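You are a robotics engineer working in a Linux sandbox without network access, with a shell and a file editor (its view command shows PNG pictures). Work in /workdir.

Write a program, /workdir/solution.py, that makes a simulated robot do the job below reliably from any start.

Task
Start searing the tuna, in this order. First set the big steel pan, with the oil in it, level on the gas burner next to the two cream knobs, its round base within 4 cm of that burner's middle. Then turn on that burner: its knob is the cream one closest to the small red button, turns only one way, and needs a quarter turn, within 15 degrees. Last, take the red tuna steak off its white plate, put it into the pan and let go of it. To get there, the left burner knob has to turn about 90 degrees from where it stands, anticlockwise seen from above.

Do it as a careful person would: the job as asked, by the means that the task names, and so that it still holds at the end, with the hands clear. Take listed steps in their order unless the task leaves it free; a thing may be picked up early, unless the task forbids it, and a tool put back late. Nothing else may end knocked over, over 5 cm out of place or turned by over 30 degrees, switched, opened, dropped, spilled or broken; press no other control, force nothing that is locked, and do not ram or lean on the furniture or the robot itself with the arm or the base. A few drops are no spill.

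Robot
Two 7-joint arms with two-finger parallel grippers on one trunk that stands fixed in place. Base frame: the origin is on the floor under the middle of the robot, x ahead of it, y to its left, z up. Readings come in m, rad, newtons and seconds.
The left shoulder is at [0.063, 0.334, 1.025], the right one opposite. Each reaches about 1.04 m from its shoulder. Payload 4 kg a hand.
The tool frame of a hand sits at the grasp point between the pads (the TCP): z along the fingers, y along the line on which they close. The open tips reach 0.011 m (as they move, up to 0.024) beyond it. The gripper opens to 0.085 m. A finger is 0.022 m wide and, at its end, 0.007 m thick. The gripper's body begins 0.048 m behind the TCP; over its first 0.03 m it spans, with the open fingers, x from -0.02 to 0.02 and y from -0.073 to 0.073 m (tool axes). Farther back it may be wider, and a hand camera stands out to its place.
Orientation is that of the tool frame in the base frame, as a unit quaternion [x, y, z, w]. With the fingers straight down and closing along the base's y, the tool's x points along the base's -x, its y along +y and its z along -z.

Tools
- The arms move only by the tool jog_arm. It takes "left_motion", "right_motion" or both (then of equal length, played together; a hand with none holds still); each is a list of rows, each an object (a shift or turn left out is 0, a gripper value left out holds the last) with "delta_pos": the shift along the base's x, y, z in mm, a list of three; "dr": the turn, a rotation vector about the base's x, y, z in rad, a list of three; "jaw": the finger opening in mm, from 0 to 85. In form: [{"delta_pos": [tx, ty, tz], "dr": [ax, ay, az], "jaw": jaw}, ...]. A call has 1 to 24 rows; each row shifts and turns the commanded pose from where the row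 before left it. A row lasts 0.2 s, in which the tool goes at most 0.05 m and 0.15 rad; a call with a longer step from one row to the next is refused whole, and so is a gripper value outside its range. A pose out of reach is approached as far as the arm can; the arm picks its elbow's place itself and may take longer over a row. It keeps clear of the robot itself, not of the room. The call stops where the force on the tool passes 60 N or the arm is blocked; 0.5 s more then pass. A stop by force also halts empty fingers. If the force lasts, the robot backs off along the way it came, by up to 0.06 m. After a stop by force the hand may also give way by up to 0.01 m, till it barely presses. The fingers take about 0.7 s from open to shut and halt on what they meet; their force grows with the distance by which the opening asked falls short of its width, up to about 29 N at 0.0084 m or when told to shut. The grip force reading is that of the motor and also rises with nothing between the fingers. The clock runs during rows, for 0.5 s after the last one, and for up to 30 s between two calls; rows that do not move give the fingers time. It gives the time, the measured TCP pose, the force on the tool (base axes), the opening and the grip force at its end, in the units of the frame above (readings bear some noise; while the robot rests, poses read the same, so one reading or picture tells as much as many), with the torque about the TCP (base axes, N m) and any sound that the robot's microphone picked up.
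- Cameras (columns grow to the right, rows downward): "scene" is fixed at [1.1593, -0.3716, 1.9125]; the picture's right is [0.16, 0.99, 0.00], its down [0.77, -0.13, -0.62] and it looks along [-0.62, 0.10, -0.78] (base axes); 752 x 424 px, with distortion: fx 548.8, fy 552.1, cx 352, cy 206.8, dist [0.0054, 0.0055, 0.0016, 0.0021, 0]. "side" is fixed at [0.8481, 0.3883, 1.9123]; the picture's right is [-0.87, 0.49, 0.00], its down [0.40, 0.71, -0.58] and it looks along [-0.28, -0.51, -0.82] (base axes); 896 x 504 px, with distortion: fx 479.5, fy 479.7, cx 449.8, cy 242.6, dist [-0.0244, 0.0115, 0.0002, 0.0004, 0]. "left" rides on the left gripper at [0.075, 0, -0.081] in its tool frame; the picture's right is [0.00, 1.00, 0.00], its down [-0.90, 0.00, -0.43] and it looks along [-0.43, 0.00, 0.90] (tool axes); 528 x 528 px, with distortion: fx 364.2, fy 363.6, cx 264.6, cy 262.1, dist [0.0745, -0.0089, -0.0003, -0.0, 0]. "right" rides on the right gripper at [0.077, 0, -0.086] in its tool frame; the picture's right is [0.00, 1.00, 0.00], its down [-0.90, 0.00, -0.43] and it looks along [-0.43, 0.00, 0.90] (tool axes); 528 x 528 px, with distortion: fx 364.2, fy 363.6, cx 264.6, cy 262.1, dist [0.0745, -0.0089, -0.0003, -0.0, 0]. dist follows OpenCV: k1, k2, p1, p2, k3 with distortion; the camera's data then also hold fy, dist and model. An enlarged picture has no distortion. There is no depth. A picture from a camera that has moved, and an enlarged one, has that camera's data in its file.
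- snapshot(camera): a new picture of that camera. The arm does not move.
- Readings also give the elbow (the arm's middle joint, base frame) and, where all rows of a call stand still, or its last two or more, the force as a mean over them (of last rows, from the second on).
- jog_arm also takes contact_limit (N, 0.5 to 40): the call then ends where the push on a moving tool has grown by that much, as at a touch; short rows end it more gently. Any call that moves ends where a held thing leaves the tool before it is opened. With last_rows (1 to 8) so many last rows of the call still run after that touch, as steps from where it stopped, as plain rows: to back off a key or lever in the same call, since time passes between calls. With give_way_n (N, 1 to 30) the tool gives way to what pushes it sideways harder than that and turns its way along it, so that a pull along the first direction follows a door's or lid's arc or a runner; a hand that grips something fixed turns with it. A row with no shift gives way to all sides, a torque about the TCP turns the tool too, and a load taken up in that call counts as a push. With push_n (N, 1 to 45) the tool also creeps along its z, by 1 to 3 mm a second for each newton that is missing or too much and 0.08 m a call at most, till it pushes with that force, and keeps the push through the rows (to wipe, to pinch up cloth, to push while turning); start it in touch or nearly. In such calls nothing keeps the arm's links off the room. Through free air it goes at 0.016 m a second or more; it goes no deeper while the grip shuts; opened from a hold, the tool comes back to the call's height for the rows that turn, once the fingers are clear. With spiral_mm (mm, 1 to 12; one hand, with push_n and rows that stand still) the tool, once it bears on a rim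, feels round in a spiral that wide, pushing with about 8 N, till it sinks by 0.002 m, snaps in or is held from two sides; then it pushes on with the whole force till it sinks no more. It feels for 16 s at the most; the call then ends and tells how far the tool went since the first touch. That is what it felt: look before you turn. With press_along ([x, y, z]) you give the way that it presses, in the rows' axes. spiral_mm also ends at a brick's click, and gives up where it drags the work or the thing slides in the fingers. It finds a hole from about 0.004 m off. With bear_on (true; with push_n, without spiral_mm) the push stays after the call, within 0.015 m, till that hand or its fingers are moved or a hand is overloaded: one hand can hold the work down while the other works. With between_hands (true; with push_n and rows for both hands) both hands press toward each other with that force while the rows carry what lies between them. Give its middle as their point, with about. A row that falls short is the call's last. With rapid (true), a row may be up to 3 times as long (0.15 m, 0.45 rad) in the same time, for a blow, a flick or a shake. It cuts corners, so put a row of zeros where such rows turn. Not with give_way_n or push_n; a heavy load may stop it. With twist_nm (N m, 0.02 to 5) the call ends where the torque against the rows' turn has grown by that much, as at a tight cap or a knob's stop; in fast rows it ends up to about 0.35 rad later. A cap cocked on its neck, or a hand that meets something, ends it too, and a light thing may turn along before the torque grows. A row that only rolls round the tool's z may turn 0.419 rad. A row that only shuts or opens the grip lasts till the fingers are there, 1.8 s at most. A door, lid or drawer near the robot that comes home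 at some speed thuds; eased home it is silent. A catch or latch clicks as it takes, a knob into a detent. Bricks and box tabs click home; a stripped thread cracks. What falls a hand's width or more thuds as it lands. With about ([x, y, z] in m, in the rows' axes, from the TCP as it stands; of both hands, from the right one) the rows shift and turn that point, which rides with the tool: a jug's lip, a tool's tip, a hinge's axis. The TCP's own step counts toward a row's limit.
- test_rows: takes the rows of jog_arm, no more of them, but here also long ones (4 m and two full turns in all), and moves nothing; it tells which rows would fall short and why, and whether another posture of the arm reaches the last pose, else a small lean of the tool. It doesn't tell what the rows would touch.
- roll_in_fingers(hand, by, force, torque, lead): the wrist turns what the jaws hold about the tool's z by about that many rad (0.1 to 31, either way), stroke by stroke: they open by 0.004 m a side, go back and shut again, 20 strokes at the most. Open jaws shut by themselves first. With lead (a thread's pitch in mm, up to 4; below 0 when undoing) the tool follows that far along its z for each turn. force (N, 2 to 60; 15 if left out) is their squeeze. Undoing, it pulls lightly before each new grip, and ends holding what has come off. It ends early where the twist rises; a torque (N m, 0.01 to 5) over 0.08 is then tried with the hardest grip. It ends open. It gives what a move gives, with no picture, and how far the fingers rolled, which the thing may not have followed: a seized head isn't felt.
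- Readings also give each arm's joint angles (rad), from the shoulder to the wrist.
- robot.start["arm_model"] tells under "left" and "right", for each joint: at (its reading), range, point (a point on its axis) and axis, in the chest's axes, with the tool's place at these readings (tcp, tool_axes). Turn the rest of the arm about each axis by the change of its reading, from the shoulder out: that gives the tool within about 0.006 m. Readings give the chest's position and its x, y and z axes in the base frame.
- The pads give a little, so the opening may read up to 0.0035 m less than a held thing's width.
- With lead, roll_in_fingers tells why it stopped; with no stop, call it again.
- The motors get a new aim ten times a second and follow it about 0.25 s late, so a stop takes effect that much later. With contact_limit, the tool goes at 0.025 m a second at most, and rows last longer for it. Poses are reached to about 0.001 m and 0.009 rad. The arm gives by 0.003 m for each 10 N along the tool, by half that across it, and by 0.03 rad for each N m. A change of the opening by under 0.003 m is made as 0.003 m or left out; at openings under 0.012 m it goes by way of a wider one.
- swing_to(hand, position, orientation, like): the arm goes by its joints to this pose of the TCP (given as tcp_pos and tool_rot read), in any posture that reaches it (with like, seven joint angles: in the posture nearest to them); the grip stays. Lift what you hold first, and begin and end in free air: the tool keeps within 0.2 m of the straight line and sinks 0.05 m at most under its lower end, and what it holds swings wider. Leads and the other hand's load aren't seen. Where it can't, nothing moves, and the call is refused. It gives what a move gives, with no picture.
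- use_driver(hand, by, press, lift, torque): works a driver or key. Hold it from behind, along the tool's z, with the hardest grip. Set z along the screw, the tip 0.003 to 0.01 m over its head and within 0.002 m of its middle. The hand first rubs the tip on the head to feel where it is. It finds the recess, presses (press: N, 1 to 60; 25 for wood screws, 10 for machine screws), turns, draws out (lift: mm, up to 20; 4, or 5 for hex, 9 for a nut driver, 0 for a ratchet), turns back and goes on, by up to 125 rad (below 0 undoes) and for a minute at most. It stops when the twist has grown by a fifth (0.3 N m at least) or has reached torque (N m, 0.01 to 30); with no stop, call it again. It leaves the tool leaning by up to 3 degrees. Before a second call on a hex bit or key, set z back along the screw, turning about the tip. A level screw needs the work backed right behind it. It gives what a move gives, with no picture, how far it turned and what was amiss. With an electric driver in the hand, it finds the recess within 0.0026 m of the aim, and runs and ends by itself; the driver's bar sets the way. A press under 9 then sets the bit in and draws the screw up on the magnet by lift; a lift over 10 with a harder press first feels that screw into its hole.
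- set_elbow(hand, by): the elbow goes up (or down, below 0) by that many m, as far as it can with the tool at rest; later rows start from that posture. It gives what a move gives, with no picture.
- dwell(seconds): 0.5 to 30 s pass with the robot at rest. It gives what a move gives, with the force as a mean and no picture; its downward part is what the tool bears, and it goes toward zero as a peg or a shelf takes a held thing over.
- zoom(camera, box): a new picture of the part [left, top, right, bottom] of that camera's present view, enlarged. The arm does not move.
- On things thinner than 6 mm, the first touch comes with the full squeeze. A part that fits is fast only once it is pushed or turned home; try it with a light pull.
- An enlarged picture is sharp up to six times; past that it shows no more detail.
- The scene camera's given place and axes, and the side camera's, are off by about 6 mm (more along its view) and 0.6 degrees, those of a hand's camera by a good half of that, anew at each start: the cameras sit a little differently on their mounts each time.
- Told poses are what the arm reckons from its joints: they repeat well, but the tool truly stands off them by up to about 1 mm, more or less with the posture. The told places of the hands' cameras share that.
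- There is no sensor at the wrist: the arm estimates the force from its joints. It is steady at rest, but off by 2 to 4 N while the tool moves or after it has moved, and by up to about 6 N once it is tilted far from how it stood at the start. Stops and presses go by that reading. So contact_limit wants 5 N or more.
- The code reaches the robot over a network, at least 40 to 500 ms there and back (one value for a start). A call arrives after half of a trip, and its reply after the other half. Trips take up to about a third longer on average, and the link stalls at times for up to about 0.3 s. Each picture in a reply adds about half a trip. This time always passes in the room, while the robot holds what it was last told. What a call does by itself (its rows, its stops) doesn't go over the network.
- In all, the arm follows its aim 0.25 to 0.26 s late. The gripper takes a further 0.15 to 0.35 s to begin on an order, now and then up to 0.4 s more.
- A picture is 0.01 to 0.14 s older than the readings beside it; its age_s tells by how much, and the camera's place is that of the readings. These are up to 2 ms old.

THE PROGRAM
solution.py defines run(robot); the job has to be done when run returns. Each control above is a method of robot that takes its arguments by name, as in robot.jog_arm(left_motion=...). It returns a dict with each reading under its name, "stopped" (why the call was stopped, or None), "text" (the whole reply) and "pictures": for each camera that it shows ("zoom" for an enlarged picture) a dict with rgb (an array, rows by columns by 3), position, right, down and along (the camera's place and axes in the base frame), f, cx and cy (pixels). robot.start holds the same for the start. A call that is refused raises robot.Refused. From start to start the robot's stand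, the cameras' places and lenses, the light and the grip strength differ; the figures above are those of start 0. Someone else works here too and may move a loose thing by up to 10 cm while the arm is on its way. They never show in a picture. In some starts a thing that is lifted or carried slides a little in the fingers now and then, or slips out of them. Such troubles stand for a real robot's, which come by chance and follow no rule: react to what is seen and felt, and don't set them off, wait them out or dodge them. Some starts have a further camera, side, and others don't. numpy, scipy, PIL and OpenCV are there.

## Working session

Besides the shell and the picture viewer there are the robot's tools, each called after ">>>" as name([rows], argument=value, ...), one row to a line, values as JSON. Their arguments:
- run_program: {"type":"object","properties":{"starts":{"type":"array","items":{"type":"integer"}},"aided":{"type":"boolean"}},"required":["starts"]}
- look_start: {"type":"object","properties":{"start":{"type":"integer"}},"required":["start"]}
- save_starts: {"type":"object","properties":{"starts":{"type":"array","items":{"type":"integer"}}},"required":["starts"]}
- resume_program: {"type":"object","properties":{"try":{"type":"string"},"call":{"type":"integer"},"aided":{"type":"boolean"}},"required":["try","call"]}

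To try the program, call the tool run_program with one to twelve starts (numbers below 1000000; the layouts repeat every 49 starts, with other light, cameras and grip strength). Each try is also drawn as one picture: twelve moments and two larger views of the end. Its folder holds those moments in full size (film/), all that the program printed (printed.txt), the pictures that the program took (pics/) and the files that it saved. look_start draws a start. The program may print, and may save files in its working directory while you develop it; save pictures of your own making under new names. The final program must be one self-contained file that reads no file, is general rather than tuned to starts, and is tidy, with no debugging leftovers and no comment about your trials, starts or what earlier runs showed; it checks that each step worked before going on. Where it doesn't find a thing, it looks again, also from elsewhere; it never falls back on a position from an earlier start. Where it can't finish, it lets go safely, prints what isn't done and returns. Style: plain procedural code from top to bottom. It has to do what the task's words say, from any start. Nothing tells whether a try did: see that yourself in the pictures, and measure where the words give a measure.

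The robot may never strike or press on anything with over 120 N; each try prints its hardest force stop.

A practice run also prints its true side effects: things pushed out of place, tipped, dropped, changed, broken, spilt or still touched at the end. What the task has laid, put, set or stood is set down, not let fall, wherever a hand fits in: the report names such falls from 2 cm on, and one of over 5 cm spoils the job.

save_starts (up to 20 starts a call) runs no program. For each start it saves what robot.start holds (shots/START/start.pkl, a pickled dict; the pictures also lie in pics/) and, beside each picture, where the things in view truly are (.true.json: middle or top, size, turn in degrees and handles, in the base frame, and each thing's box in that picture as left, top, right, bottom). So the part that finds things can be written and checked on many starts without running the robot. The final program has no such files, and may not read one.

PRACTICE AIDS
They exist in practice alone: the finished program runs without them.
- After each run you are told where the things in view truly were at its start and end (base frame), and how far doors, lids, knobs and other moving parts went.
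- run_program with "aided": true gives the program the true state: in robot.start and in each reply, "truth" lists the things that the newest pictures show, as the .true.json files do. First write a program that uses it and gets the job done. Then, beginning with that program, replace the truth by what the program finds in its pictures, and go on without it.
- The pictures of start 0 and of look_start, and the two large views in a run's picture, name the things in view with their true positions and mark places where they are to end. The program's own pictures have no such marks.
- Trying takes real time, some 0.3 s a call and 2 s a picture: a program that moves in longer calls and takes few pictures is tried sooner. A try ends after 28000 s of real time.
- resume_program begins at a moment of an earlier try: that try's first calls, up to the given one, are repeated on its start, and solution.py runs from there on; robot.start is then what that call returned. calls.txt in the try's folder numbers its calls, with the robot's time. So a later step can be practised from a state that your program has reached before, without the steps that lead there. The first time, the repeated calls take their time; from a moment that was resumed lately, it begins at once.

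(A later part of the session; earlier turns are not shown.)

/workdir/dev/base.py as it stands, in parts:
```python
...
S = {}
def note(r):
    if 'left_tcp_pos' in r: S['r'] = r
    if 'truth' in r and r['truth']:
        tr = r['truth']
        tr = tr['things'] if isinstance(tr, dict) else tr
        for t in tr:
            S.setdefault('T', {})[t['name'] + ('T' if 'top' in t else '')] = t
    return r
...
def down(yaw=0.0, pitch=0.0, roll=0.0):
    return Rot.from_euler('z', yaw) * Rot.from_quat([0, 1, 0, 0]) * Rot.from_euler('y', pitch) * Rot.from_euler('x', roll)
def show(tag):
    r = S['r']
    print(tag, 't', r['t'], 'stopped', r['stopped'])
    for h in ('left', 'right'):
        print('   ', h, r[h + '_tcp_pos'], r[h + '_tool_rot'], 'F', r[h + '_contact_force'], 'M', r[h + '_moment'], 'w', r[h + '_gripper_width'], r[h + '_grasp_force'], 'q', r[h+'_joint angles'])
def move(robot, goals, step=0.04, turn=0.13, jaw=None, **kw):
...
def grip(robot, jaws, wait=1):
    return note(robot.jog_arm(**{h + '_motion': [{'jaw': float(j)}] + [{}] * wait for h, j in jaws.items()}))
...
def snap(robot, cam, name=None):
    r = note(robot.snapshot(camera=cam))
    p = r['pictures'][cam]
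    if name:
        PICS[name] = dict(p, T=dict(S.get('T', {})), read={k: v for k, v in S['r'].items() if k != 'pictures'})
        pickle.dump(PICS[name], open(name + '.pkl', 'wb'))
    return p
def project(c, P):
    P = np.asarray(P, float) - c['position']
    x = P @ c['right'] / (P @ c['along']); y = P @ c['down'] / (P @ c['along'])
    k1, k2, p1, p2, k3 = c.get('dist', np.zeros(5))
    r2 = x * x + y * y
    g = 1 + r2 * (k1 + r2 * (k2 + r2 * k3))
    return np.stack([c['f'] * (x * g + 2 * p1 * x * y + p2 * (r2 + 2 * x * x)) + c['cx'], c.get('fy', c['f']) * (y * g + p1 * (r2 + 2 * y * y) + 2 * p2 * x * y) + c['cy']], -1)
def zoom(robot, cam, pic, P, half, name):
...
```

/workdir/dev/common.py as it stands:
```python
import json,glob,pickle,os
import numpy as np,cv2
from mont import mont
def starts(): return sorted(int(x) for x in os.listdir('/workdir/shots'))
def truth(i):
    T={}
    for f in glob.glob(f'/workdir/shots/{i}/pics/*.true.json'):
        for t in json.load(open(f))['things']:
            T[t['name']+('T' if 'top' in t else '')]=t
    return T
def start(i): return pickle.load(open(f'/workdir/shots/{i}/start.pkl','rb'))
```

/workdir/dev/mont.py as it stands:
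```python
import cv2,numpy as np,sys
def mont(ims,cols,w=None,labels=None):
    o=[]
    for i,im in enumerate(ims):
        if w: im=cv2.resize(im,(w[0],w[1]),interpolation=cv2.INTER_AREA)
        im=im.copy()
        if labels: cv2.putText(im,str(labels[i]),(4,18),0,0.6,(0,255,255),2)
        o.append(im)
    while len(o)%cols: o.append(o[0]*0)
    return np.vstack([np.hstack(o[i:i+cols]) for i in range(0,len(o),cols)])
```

View /workdir/out/a.png

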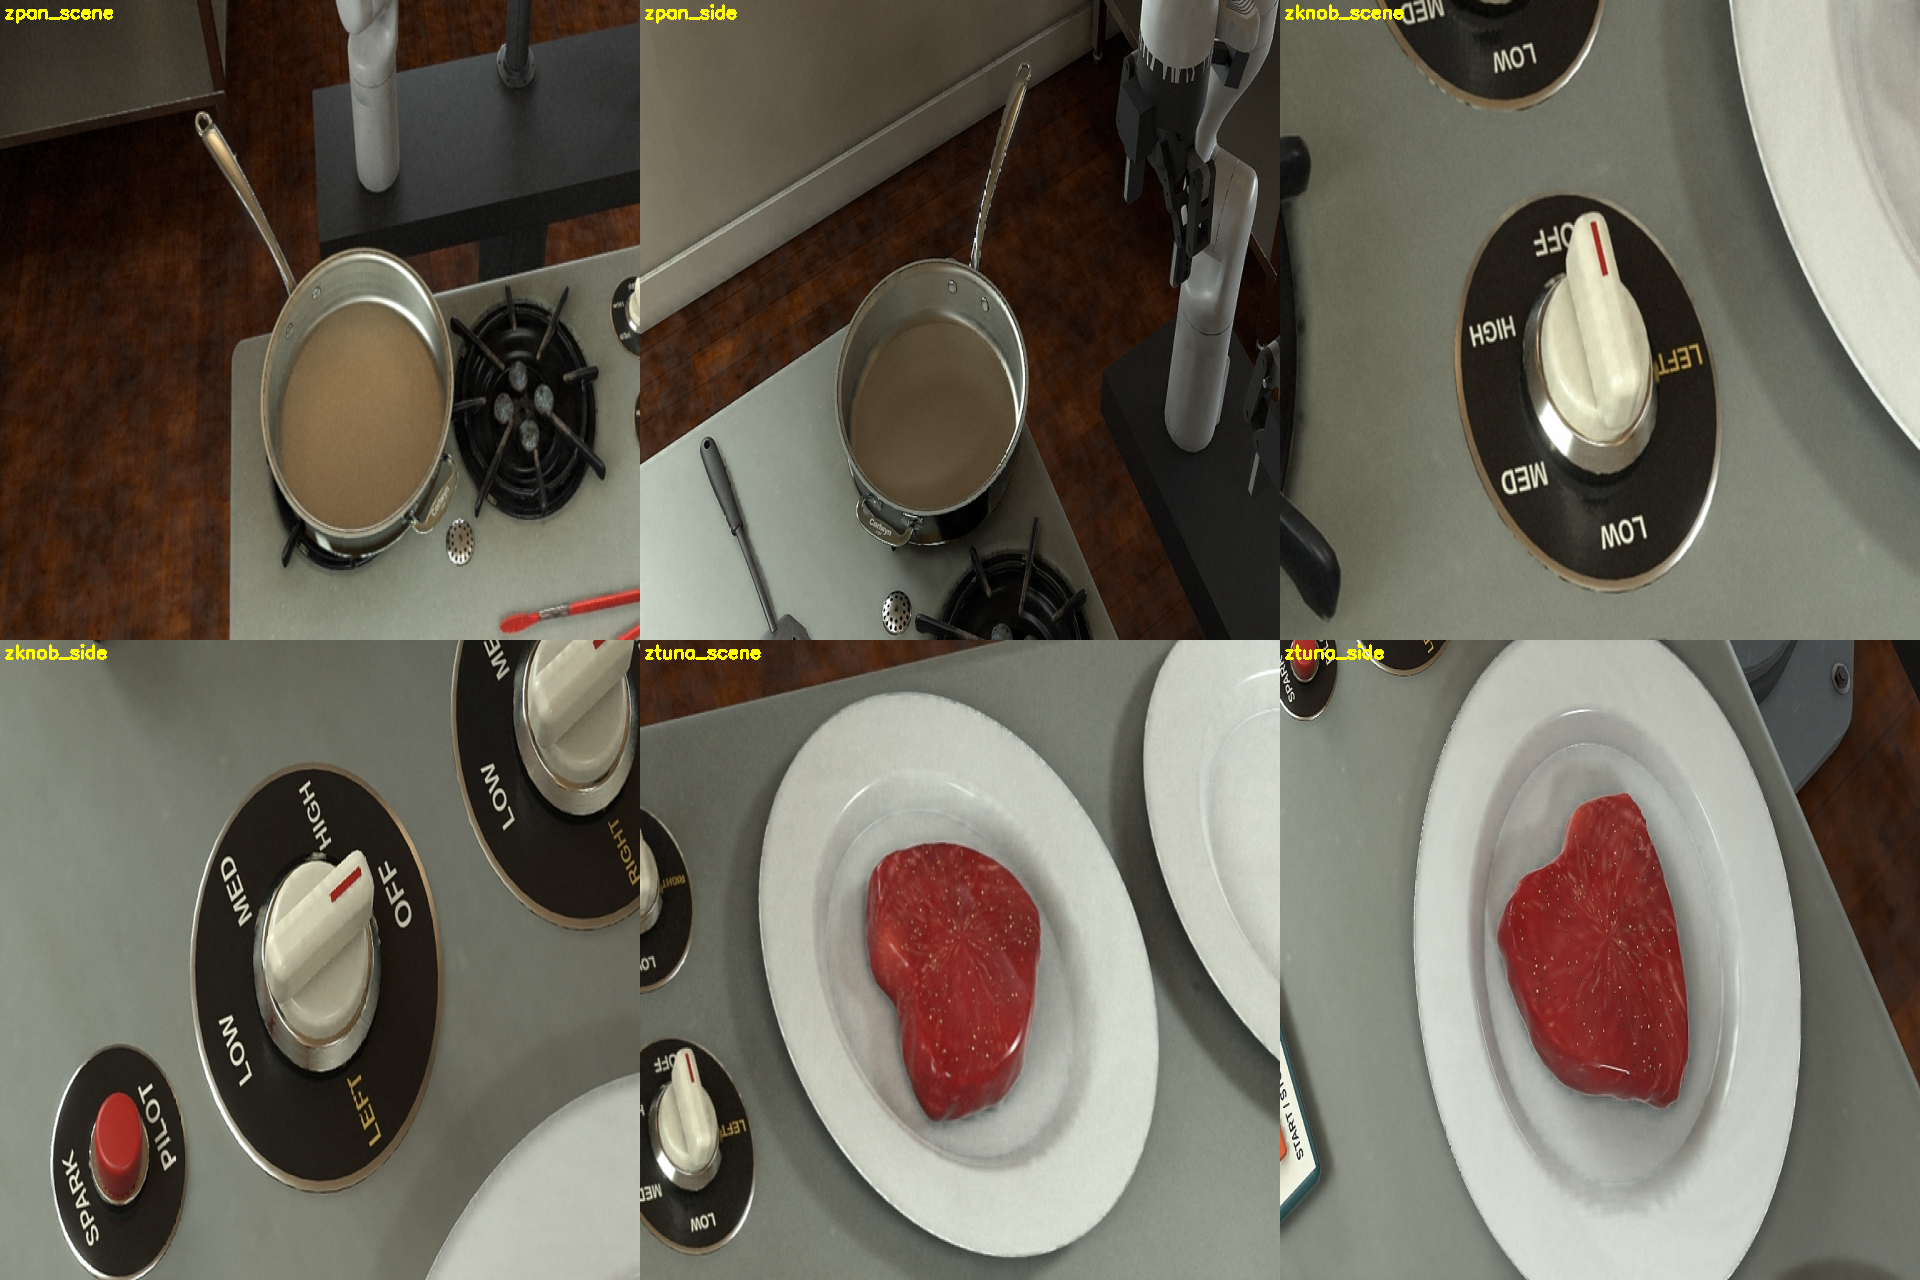

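View /workdir/out/b.png

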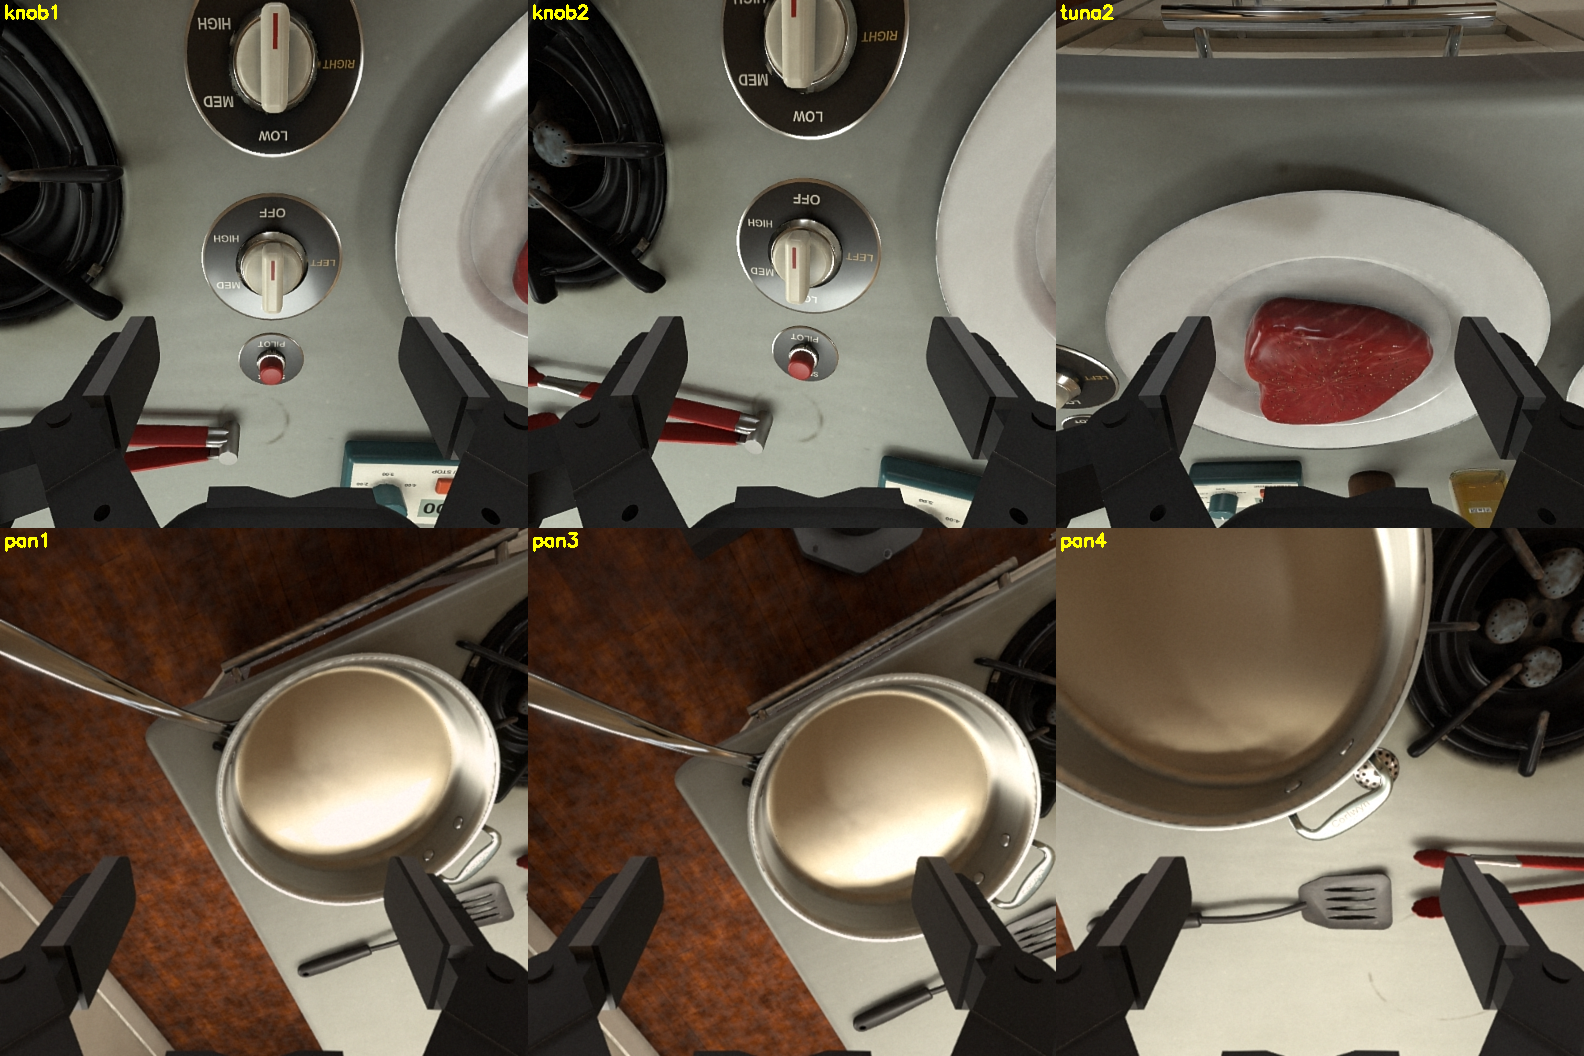

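```bash
cd /workdir/dev; cat >> common.py <<'E'
from base import project
def ortho(c,ctr,z,half,res,grid=None):
    n=int(2*half/res)
    a=(np.arange(n)-(n-1)/2)*res
    X,Y=np.meshgrid(ctr[0]+a,ctr[1]+a,indexing='ij')
    uv=project(c,np.stack([X,Y,X*0+z],-1)).astype(np.float32)
    im=cv2.remap(np.ascontiguousarray(c['rgb'][...,::-1]),uv[...,0],uv[...,1],cv2.INTER_CUBIC)
    if grid:
        for g in np.arange(-int(half/grid),int(half/grid)+1):
            k=int(round(g*grid/res+(n-1)/2))
            o=im.copy()
            cv2.line(o,(k,0),(k,n),(255,255,0) if g else (0,255,0),1);cv2.line(o,(0,k),(n,k),(255,255,0) if g else (0,255,0),1)
            im=cv2.addWeighted(im,.65,o,.35,0)
    return im
def L(run,name):
    d=glob.glob(f'/workdir/runs/{run:03d}_*')[0]
    return pickle.load(open(f'{d}/{name}.pkl','rb'))
E
python3 -c "
from common import *
U=[.571,.285]
ims=[ortho(L(5,n),U,.943,.08,.00025,.01) for n in ('ztuna_scene','ztuna_side','tuna2')]
ims+=[ortho(L(5,n),[.535,-.395],1.0,.2,.000625,.02) for n in ('zpan_scene','zpan_side','pan1')]
cv2.imwrite('../out/a.png',mont(ims,3,(640,640)))
"
```

```text
(no output)
```

View /workdir/out/a.png

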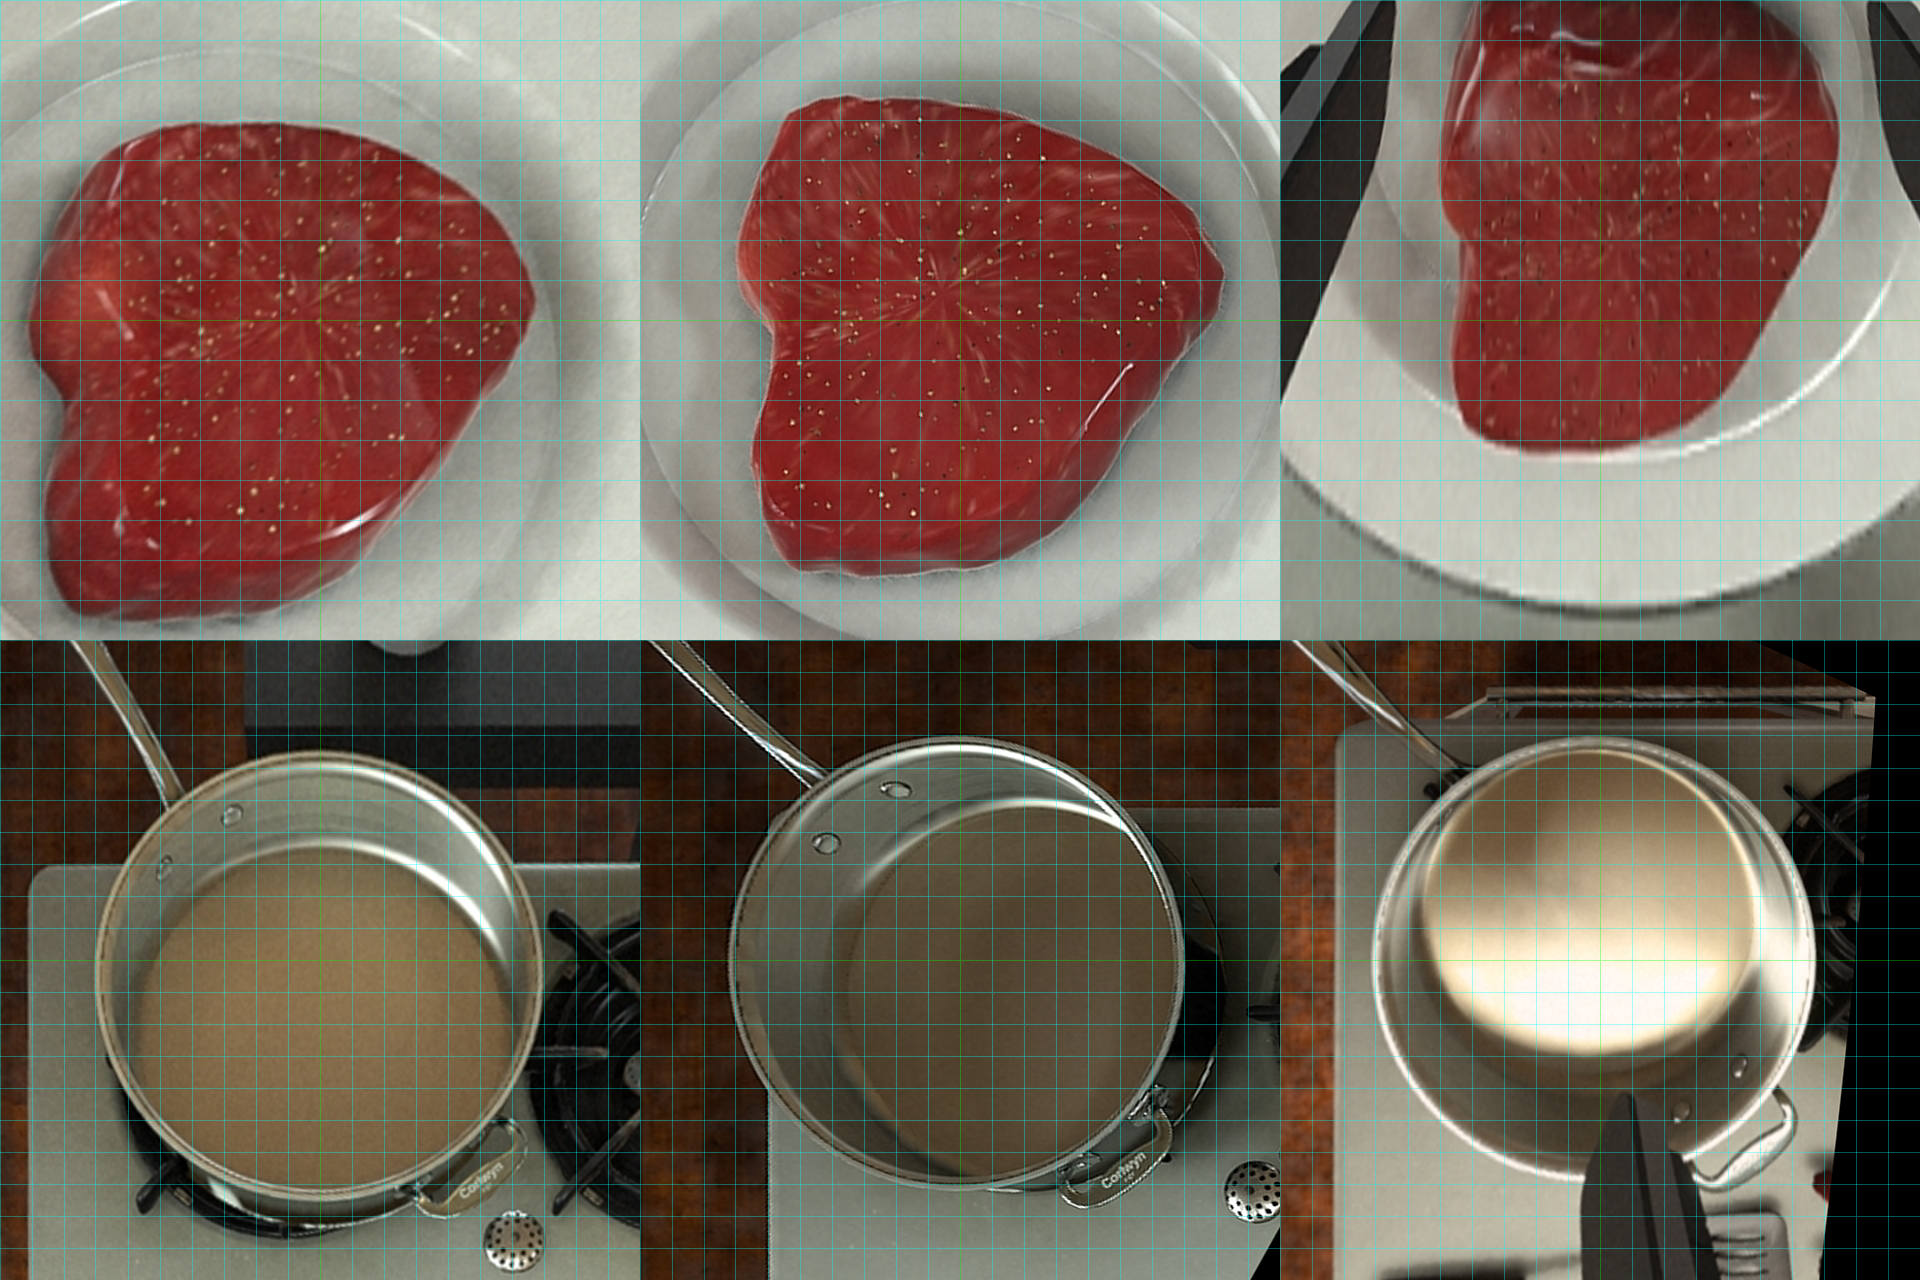

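```bash
cd /workdir; cat >> dev/base.py <<'E'
def tr(*names):
    for n in names:
        t = S['T'].get(n)
        print('    TRUE', {k: v for k, v in t.items() if k not in ('box', 'size', 'handles')})
def sh(tag, h):
    r = S['r']
    print(tag, 't', r['t'], r['stopped'], r[h + '_tcp_pos'], r[h + '_tool_rot'], 'F', r[h + '_contact_force'], 'M', r[h + '_moment'], 'w', r[h + '_gripper_width'], r[h + '_grasp_force'])
    for l in r['text'].split('\n'):
        if not l.startswith(('left_', 'right_', 't:', 'chest', 'left joints allow', 'right joints allow')): print('      >', l)
E
cat > dev/e2.py <<'E'
def run(robot):
    note(robot.start)
    T = S['T']
    pan = np.array(T['saute panT']['top']); U = np.array(T['tuna steak']['centre'])
    P = robot.start['pictures']
    # tuna views
    for k, (d, R) in enumerate([([.035, 0, .11], down(0, .44)), ([0, 0.035, .11], down(np.pi/2, .44)), ([0, -.02, .1], down(np.pi/2, 0)), ([0.02, 0, .1], down(np.pi, 0))]):
        move(robot, {'left': (U + d, R)}); sh('v', 'left')
        snap(robot, 'left', 'tuna%d' % k)
    a = np.radians(-142 + 22)
    e = np.array([np.cos(a), np.sin(a), 0])
    g = pan + e * .134
    R = down(a + np.pi / 2)
    move(robot, {'right': ([g[0], g[1], 1.08], R)}, jaw={'right': 40}); sh('above', 'right')
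    snap(robot, 'right', 'p1')
    move(robot, {'right': ([g[0], g[1], .978], R)}, contact_limit=10); sh('down', 'right')
    snap(robot, 'right', 'p2')
    grip(robot, {'right': 0}, 2); sh('grip', 'right')
    snap(robot, 'right', 'p3'); tr('saute pan', 'saute panT')
    for k in range(6):
        note(robot.jog_arm(right_motion=[{'delta_pos': [0, 0, 3]}] * 2 + [{}] * 3)); sh('lift', 'right')
        snap(robot, 'scene'); tr('saute pan', 'saute panT')
    snap(robot, 'right', 'p4')
    zoom(robot, 'scene', P['scene'], pan + [-.03, -.03, .05], .2, 'z1')
    note(robot.jog_arm(right_motion=[{'delta_pos': [0, 0, -3]}] * 12 + [{}] * 3)); sh('set', 'right')
    grip(robot, {'right': 40}, 2); sh('open', 'right')
    move(robot, {'right': ([g[0], g[1], 1.08], R)})
E
cat dev/base.py dev/e2.py > solution.py
```

```text
(no output)
```

>>> run_program(starts=[0], aided=true)

```text
start 0: the program ran to its end; ended at 43 s after 31 calls; force stops 0; side effects: none; picture: runs/006_start0/film.png
truly, at the start (base frame, m): saute pan middle [0.457, -0.456, 0.993], turned -142.0 degrees; left burner top [0.543, -0.137, 0.932], turned -90.0 degrees; left burner knob middle [0.605, 0.075, 0.926], turned to 0.0 degrees (shut 0.0, open 180.0); tuna steak middle [0.571, 0.285, 0.928]; saute pan top [0.535, -0.395, 0.935], turned -90.0 degrees; right burner knob middle [0.485, 0.075, 0.926], turned to 0.0 degrees (shut 0.0, open 180.0); burner grate middle [0.543, -0.137, 0.92], turned -89.0 degrees; drip bowl middle [0.543, -0.137, 0.893], turned -90.0 degrees; peppered tuna plate middle [0.565, 0.285, 0.922], turned -70.0 degrees
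truly, at the end (base frame, m): saute pan middle [0.458, -0.457, 0.993], turned -142.0 degrees; left burner top [0.543, -0.137, 0.932], turned -90.0 degrees; left burner knob middle [0.605, 0.075, 0.926], turned to 0.0 degrees (shut 0.0, open 180.0); tuna steak middle [0.571, 0.285, 0.928]; saute pan top [0.536, -0.397, 0.935], turned -90.0 degrees; peppered tuna plate middle [0.565, 0.285, 0.922], turned -70.0 degrees; burner grate middle [0.543, -0.421, 0.92], turned -90.0 degrees; drip bowl middle [0.543, -0.421, 0.893], turned -90.0 degrees; timer start button middle [0.804, 0.229, 0.934], slid to -0.0 (shut 0.0, open 0.002); pilot igniter button middle [0.692, 0.075, 0.923], slid to -0.0 (shut 0.0, open 0.005); right burner knob middle [0.485, 0.075, 0.926], turned to 0.0 degrees (shut 0.0, open 180.0); pepper mill middle [0.84, 0.34, 1.0], turned -90.0 degrees; kitchen timer middle [0.82, 0.2, 0.921], turned -90.0 degrees; timer dial middle [0.82, 0.174, 0.941], turned to 0.0 degrees (shut 0.0, open 240.0); canola oil bottle middle [0.83, 0.46, 1.054], turned -80.0 degrees; serving plate middle [0.56, 0.585, 0.922], turned -90.0 degrees
truly, parts that move: left burner knob turns from 0 (shut) to 180 (open) degrees: 0 at the start, 0 to 0 on the way, 0 at the end; right burner knob turns from 0 (shut) to 180 (open) degrees: 0 at the start, 0 to 0 on the way, 0 at the end; pilot igniter button slides from 0 (shut) to 5 (open) mm: -0 at the start, -0 to -0 on the way, -0 at the end; timer start button slides from 0 (shut) to 2 (open) mm: -0 at the start, -0 to -0 on the way, -0 at the end; timer dial turns from 0 (shut) to 240 (open) degrees: 0 at the start, 0 to 0 on the way, 0 at the end; top island drawer slides from 0 (shut) to 475 (open) mm: 0 at the start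, 0 to 0 on the way, 0 at the end
102, 0.9778] [0.255, 0.967, 0.009, 0.003] F [-0.5, -0.5, 0.4] M [0.85, -0.52, -0.16] w 0.0059 27.4
    TRUE {'name': 'saute pan', 'centre': [0.458, -0.456, 0.993], 'yaw': -142.0, 'tilt': 0, 'foot_top_z': [0.932, 1.055]}
    TRUE {'name': 'saute pan', 'top': [0.535, -0.395, 0.935], 'yaw': -90.0}
lift t 24.3 None [0.4684, -0.5096, 0.9827] [0.254, 0.967, 0.007, 0.005] F [0.4, 2.0, -5.5] M [0.51, -0.64, -0.12] w 0.0056 27.3
    TRUE {'name': 'saute pan', 'centre': [0.458, -0.455, 0.997], 'yaw': -142.0, 'tilt': 1, 'foot_top_z': [0.929, 1.065]}
    TRUE {'name': 'saute pan', 'top': [0.535, -0.395, 0.937], 'yaw': -90.0}
lift t 26.3 None [0.4681, -0.5103, 0.9878] [0.253, 0.967, -0.001, 0.004] F [0.1, 1.7, -7.9] M [-0.02, -0.66, -0.13] w 0.0052 27.4
    TRUE {'name': 'saute pan', 'centre': [0.458, -0.455, 1.001], 'yaw': -142.0, 'tilt': 2, 'foot_top_z': [0.926, 1.076]}
    TRUE {'name': 'saute pan', 'top': [0.535, -0.397, 0.939], 'yaw': -90.0}
lift t 28.3 None [0.4676, -0.5103, 0.9966] [0.254, 0.967, -0.001, 0.002] F [0.5, 0.9, -7.1] M [0.22, 0.01, 0.1] w 0.0048 27.4
    TRUE {'name': 'saute pan', 'centre': [0.458, -0.455, 1.007], 'yaw': -142.0, 'tilt': 5, 'foot_top_z': [0.922, 1.093]}
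    TRUE {'name': 'saute pan', 'top': [0.534, -0.399, 0.943], 'yaw': -90.0}
lift t 30.4 None [0.4681, -0.5095, 1.0019] [0.254, 0.967, -0.002, 0.002] F [-0.1, 2.2, -8.5] M [-0.06, -0.27, 0.09] w 0.0048 27.5
    TRUE {'name': 'saute pan', 'centre': [0.458, -0.454, 1.012], 'yaw': -142.0, 'tilt': 6, 'foot_top_z': [0.919, 1.104]}
    TRUE {'name': 'saute pan', 'top': [0.534, -0.4, 0.945], 'yaw': -90.0}
lift t 32.5 None [0.468, -0.5107, 1.0076] [0.255, 0.967, -0.013, 0.0] F [-0.1, 0.2, -11.3] M [-0.76, 0.11, -0.03] w 0.0048 26.6
    TRUE {'name': 'saute pan', 'centre': [0.458, -0.455, 1.016], 'yaw': -142.0, 'tilt': 7, 'foot_top_z': [0.916, 1.116]}
    TRUE {'name': 'saute pan', 'top': [0.533, -0.402, 0.948], 'yaw': -90.0}
lift t 34.6 None [0.4682, -0.5102, 1.0129] [0.255, 0.967, -0.015, 0.001] F [0.4, 0.4, -11.3] M [-0.65, -0.06, -0.18] w 0.0056 27.8
    TRUE {'name': 'saute pan', 'centre': [0.458, -0.455, 1.02], 'yaw': -142.0, 'tilt': 9, 'foot_top_z': [0.914, 1.127]}
    TRUE {'name': 'saute pan', 'top': [0.533, -0.403, 0.95], 'yaw': -90.0}
set t 39.3 None [0.4682, -0.511, 0.9803] [0.257, 0.966, 0.012, 0.001] F [-1.5, -2.7, -2.2] M [0.89, -0.37, -0.26] w 0.0056 27.6
open t 42.0 None [0.4681, -0.5107, 0.9806] [0.257, 0.966, 0.017, 0.001] F [0.1, 0.3, 0.6] M [-0.11, -0.31, -0.21] w 0.04 0.1
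```

```bash
cd /workdir/dev; head -12 ../runs/006_start0/printed.txt | cut -c1-220; python3 -c "
from common import *
U=[.571,.285]
ims=[ortho(L(6,'tuna%d'%n),U,.93,.08,.00025,.01) for n in range(3)]
ims+=[L(6,n)['rgb'][...,::-1] for n in ('p2','p4')]+[L(6,'z1')['rgb'][:,165:586,::-1]]
cv2.imwrite('../out/a.png',mont(ims,3,(640,640)))
"
```

```text
v t 2.4 None [0.5537, 0.2454, 1.0833] [0.001, 0.986, -0.002, -0.165] F [0.0, 0.1, -0.5] M [0.0, 0.05, 0.03] w 0.0851 0.1
      > left hand out of reach, approached as far as the arm can: row 8 (row 8: joint 6 at its end (1 is at the shoulder); short by 0.007 m and 0.017 rad)
v t 6.0 None [0.57, 0.3184, 1.0374] [0.692, -0.688, 0.155, 0.157] F [0.9, -0.4, 0.3] M [0.02, 0.2, -0.13] w 0.0851 0.0
v t 7.9 None [0.5717, 0.2659, 1.0284] [-0.707, 0.707, 0.001, 0.0] F [1.2, 1.8, -0.2] M [-0.21, 0.32, 0.02] w 0.0851 0.1
v t 11.5 None [0.5913, 0.2849, 1.0286] [1.0, -0.001, -0.001, 0.0] F [-0.1, -0.1, 0.3] M [0.06, 0.06, 0.04] w 0.0851 0.0
above t 14.6 None [0.468, -0.512, 1.0797] [0.261, 0.965, 0.001, -0.002] F [0.8, -0.2, 0.2] M [0.18, 0.02, -0.12] w 0.04 0.1
down t 19.8 None [0.4678, -0.5104, 0.978] [0.255, 0.967, -0.001, 0.001] F [0.0, -0.7, -0.3] M [0.33, -0.1, 0.0] w 0.04 0.0
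grip t 22.2 None [0.4677, -0.5102, 0.9778] [0.255, 0.967, 0.009, 0.003] F [-0.5, -0.5, 0.4] M [0.85, -0.52, -0.16] w 0.0059 27.4
    TRUE {'name': 'saute pan', 'centre': [0.458, -0.456, 0.993], 'yaw': -142.0, 'tilt': 0, 'foot_top_z': [0.932, 1.055]}
    TRUE {'name': 'saute pan', 'top': [0.535, -0.395, 0.935], 'yaw': -90.0}
lift t 24.3 None [0.4684, -0.5096, 0.9827] [0.254, 0.967, 0.007, 0.005] F [0.4, 2.0, -5.5] M [0.51, -0.64, -0.12] w 0.0056 27.3
    TRUE {'name': 'saute pan', 'centre': [0.458, -0.455, 0.997], 'yaw': -142.0, 'tilt': 1, 'foot_top_z': [0.929, 1.065]}
```

View /workdir/out/a.png

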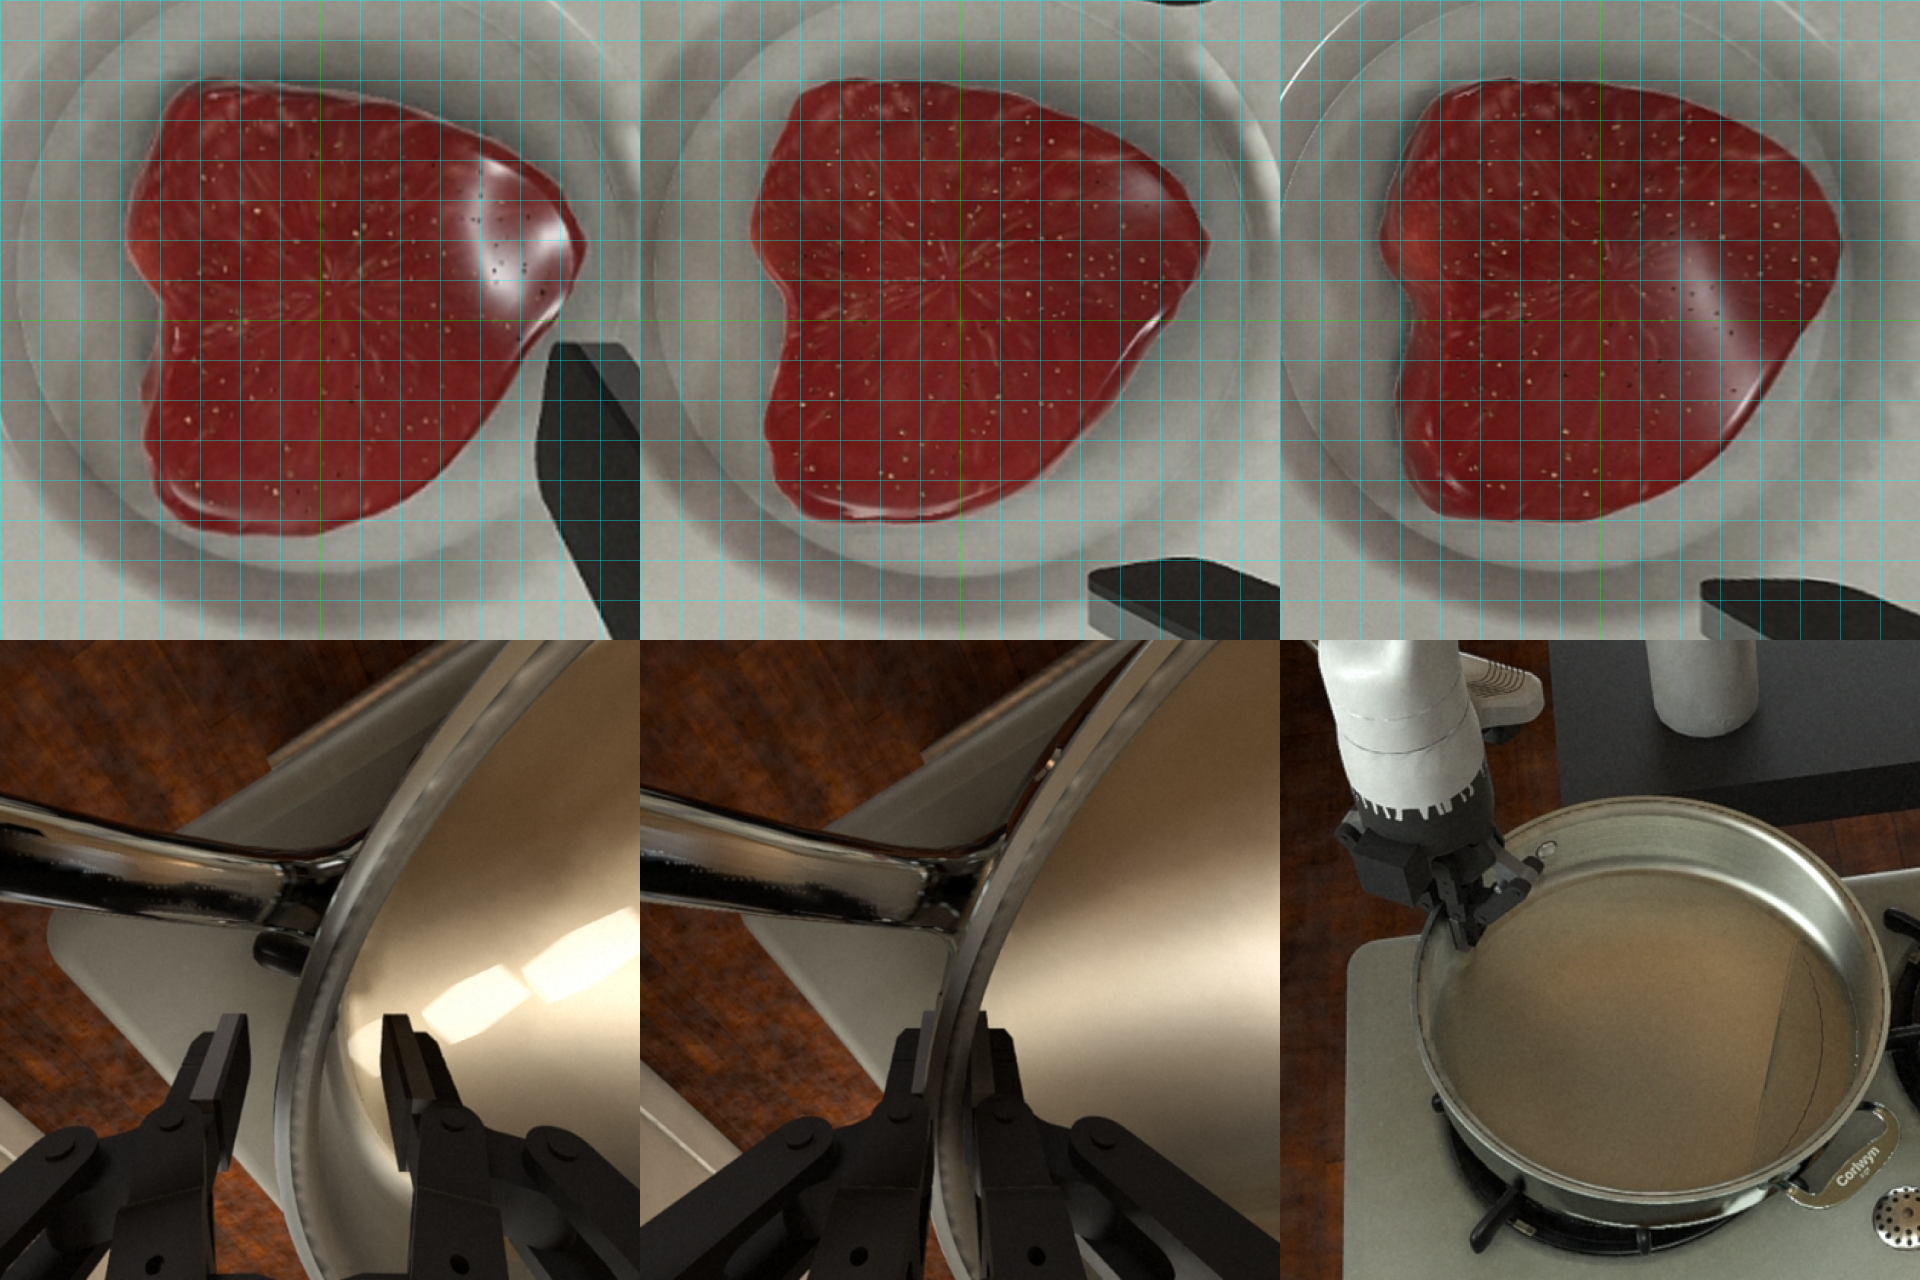

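```bash
cd /workdir/dev; cat > kin.py <<'E'
from common import *
from base import Rot, down
from scipy.optimize import least_squares
s0=start(0); AM=s0['arm_model']; CH=np.array(s0['chest position'])
def fk(h,q,all=False):
    m=AM[h]; R=np.eye(3); t=np.zeros(3); pts=[];ax=[]
    for i in range(7):
        p=np.array(m['point'][i]); a=np.array(m['axis'][i])
        pts.append(R@p+t+CH); ax.append(R@a)
        Ri=cv2.Rodrigues(a*(q[i]-m['at'][i]))[0]
        t=R@(p-Ri@p)+t; R=R@Ri
    P=R@np.array(m['tcp'])+t+CH; Q=R@np.array(m['tool_axes']).T
    return (P,Q,np.array(pts),np.array(ax)) if all else (P,Q)
def ik(h,P,Q,q0):
    lo,hi=np.array(AM[h]['range']).T
    q=np.array(q0,float)
    for it in range(150):
        p,R,pts,ax=fk(h,q,True)
        e=np.r_[P-p,.3*cv2.Rodrigues(Q@R.T)[0].ravel()]
        if np.linalg.norm(e)<3e-4: return q
        J=np.vstack([np.cross(ax,p-pts).T,.3*ax.T])
        d=J.T@np.linalg.solve(J@J.T+1e-4*np.eye(6),e)
        q=np.clip(q+d*min(1,.2/abs(d).max()),lo,hi)
if __name__=='__main__':
    np.set_printoptions(precision=2,suppress=True)
    p=np.array(AM['left']['point']); print(np.linalg.norm(p[3]-p[1]),np.linalg.norm(p[5]-p[3]),np.linalg.norm(p[5]-AM['left']['tcp']))
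    print(fk('left',[0.161, 0.07, 0.014, 2.004, 0.068, 0.777, 2.951])[0].round(4).tolist())
    for pan in ([.535,-.395],[.6,-.43],[.435,-.295],[.443,-.037]):
      print(pan)
      for a in (65,80,95,110,125,140,155,170,185):
        o=''
        for lean in (-45,-35,-25,-15,0,15,25,35,45):
            A=np.radians(a); P=np.array([pan[0]+.135*np.cos(A),pan[1]+.135*np.sin(A),.98])
            R=down(A+np.pi/2,np.radians(lean)).as_matrix()
            W=P-R[:,2]*.3095
            d=np.linalg.norm(W-[.063,.334,1.025])
            o+=' %3d:%.3f'%(lean,d)
        print(a,o)
E
python3 kin.py
```

```text
0.42082149422290677 0.3143500755527187 0.3095011954742663
[0.4517, 0.2855, 0.997]
[0.535, -0.395]
65  -45:1.024 -35:0.992 -25:0.956 -15:0.915   0:0.847  15:0.775  25:0.727  35:0.679  45:0.636
80  -45:0.968 -35:0.941 -25:0.910 -15:0.875   0:0.819  15:0.760  25:0.720  35:0.682  45:0.648
95  -45:0.906 -35:0.886 -25:0.863 -15:0.837   0:0.797  15:0.756  25:0.729  35:0.704  45:0.682
110  -45:0.841 -35:0.829 -25:0.817 -15:0.804   0:0.783  15:0.764  25:0.752  35:0.742  45:0.733
125  -45:0.776 -35:0.776 -25:0.776 -15:0.777   0:0.780  15:0.784  25:0.787  35:0.790  45:0.794
140  -45:0.717 -35:0.730 -25:0.744 -15:0.760   0:0.786  15:0.812  25:0.829  35:0.845  45:0.859
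155  -45:0.671 -35:0.696 -25:0.725 -15:0.756   0:0.802  15:0.848  25:0.876  35:0.901  45:0.924
170  -45:0.642 -35:0.680 -25:0.720 -15:0.763   0:0.826  15:0.886  25:0.923  35:0.956  45:0.985
185  -45:0.636 -35:0.682 -25:0.731 -15:0.781   0:0.856  15:0.925  25:0.967  35:1.005  45:1.038
[0.6, -0.43]
65  -45:1.094 -35:1.062 -25:1.024 -15:0.982   0:0.914  15:0.840  25:0.791  35:0.743  45:0.699
80  -45:1.039 -35:1.011 -25:0.979 -15:0.943   0:0.884  15:0.823  25:0.782  35:0.743  45:0.708
95  -45:0.977 -35:0.956 -25:0.931 -15:0.904   0:0.861  15:0.817  25:0.789  35:0.762  45:0.738
110  -45:0.912 -35:0.899 -25:0.885 -15:0.870   0:0.847  15:0.824  25:0.810  35:0.797  45:0.786
125  -45:0.847 -35:0.845 -25:0.843 -15:0.842   0:0.841  15:0.842  25:0.843  35:0.844  45:0.846
140  -45:0.787 -35:0.798 -25:0.810 -15:0.824   0:0.847  15:0.869  25:0.884  35:0.898  45:0.911
155  -45:0.739 -35:0.763 -25:0.789 -15:0.817   0:0.861  15:0.904  25:0.931  35:0.955  45:0.977
170  -45:0.708 -35:0.743 -25:0.782 -15:0.823   0:0.884  15:0.942  25:0.978  35:1.010  45:1.038
185  -45:0.699 -35:0.743 -25:0.791 -15:0.840   0:0.913  15:0.982  25:1.024  35:1.061  45:1.093
[0.435, -0.295]
65  -45:0.885 -35:0.854 -25:0.819 -15:0.780   0:0.715  15:0.644  25:0.596  35:0.549  45:0.505
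80  -45:0.830 -35:0.804 -25:0.774 -15:0.741   0:0.687  15:0.630  25:0.592  35:0.556  45:0.522
95  -45:0.769 -35:0.749 -25:0.728 -15:0.704   0:0.667  15:0.628  25:0.604  35:0.581  45:0.561
110  -45:0.704 -35:0.694 -25:0.683 -15:0.671   0:0.654  15:0.638  25:0.629  35:0.621  45:0.614
125  -45:0.640 -35:0.641 -25:0.643 -15:0.646   0:0.652  15:0.660  25:0.665  35:0.671  45:0.677
140  -45:0.581 -35:0.596 -25:0.613 -15:0.631   0:0.660  15:0.690  25:0.709  35:0.726  45:0.742
155  -45:0.536 -35:0.564 -25:0.595 -15:0.628   0:0.678  15:0.726  25:0.755  35:0.782  45:0.805
170  -45:0.509 -35:0.549 -25:0.593 -15:0.637   0:0.703  15:0.764  25:0.801  35:0.834  45:0.863
185  -45:0.507 -35:0.555 -25:0.606 -15:0.658   0:0.733  15:0.802  25:0.844  35:0.881  45:0.913
[0.443, -0.037]
65  -45:0.742 -35:0.711 -25:0.676 -15:0.636   0:0.568  15:0.493  25:0.441  35:0.387  45:0.334
80  -45:0.700 -35:0.671 -25:0.638 -15:0.601   0:0.538  15:0.469  25:0.421  35:0.372  45:0.325
95  -45:0.649 -35:0.624 -25:0.596 -15:0.564   0:0.511  15:0.455  25:0.417  35:0.379  45:0.344
110  -45:0.592 -35:0.573 -25:0.551 -15:0.528   0:0.491  15:0.453  25:0.428  35:0.405  45:0.385
125  -45:0.530 -35:0.519 -25:0.508 -15:0.496   0:0.479  15:0.463  25:0.454  35:0.447  45:0.441
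140  -45:0.467 -35:0.467 -25:0.468 -15:0.471   0:0.477  15:0.484  25:0.490  35:0.496  45:0.503
155  -45:0.408 -35:0.421 -25:0.438 -15:0.456   0:0.485  15:0.514  25:0.532  35:0.550  45:0.566
170  -45:0.359 -35:0.388 -25:0.420 -15:0.453   0:0.502  15:0.548  25:0.577  35:0.603  45:0.625
185  -45:0.330 -35:0.373 -25:0.417 -15:0.462   0:0.526  15:0.585  25:0.620  35:0.652  45:0.679
```

```bash
cd /workdir; cat >> dev/base.py <<'E'
def look_pose(target, yaw, pitch, dist, roll=0.0):
    R = down(yaw, pitch, roll)
    cam = np.array([.076, 0, -.083]); ax = np.array([-.33, 0, .944])
    return np.array(target) - R.apply(cam + ax * dist), R
E
cat > dev/e3.py <<'E'
def run(robot):
    note(robot.start)
    T = S['T']
    pan = np.array(T['saute panT']['top']); U = np.array(T['tuna steak']['centre']); K = np.array(T['left burner knob']['centre']); B = np.array(T['left burnerT']['top'])
    P = robot.start['pictures']
    d = np.radians
    M = K + [-.05, 0, .015]
    for k, (y, p, D) in enumerate([(0, 0, .27), (45, -.3, .24), (90, .3, .27), (135, -.2, .22), (180, .4, .30), (180, 0, .2)]):
        move(robot, {'left': look_pose(M, d(y), p, D)}); sh('v', 'left')
        snap(robot, 'left', 'knob%d' % k)
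    for k, (y, p, D) in enumerate([(160, .35, .2), (90, .35, .2)]):
        move(robot, {'left': look_pose(U, d(y), p, D)}); sh('v', 'left')
        snap(robot, 'left', 'tuna%d' % k)
    C = pan + [0, 0, .065]
    for k, (y, p, D) in enumerate([(-90, -.1, .28), (-200, .3, .28)]):
        move(robot, {'right': look_pose(C, d(y), p, D)}); sh('v', 'right')
        snap(robot, 'right', 'pan%d' % k)
    snap(robot, 'scene', 'pan_s')
    for k in range(2):
        pan = np.array(T['saute panT']['top']); tr('saute pan', 'saute panT')
        G = {}
        for h, a, yaw, lean in (('left', 80, 170, 35), ('right', -112, -202, 15)):
            G[h] = pan + [.135 * np.cos(d(a)), .135 * np.sin(d(a)), .047], down(d(yaw), d(lean))
        for h in ('right', 'left'):
            move(robot, {h: (G[h][0] + [0, 0, .075], G[h][1])}, jaw={h: 55}); sh('above', h)
            snap(robot, h, 'above%d_' % k + h)
    snap(robot, 'scene', 'above_s')
    move(robot, G, contact_limit=10); show('down'); tr('saute pan', 'saute panT')
    for h in G: snap(robot, h, 'down_' + h)
    grip(robot, {'left': 0, 'right': 0}, 2); show('grip')
    def both(rows, **kw): return note(robot.jog_arm(left_motion=rows, right_motion=rows, **kw))
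    both([{'delta_pos': [0, 0, 4]}] * 6 + [{}] * 3); show('lift')
    snap(robot, 'scene', 'lift_s'); tr('saute pan', 'saute panT')
    for h in G: snap(robot, h, 'lift_' + h)
    v = (B - pan) * 1000; v[2] = 0
    w = np.sin(np.linspace(0, np.pi, 20)[1:-1]); w /= w.sum()
    both([{'delta_pos': (v * x).tolist()} for x in w] + [{}] * 3); show('carry'); sh('carry', 'left')
    snap(robot, 'scene', 'carry_s'); tr('saute pan', 'saute panT')
    for k in range(3):
        both([{'delta_pos': [0, 0, -2]}] * [8, 2, 2][k] + [{}] * 3); show('set')
    grip(robot, {'left': 50, 'right': 50}, 2); show('open')
    both([{'delta_pos': [0, 0, 15]}] * 5); show('up')
    snap(robot, 'scene', 'placed_s'); tr('saute pan', 'saute panT')
    for h in G: snap(robot, h, 'placed_' + h)
E
cat dev/base.py dev/e3.py > solution.py
```

```text
(no output)
```

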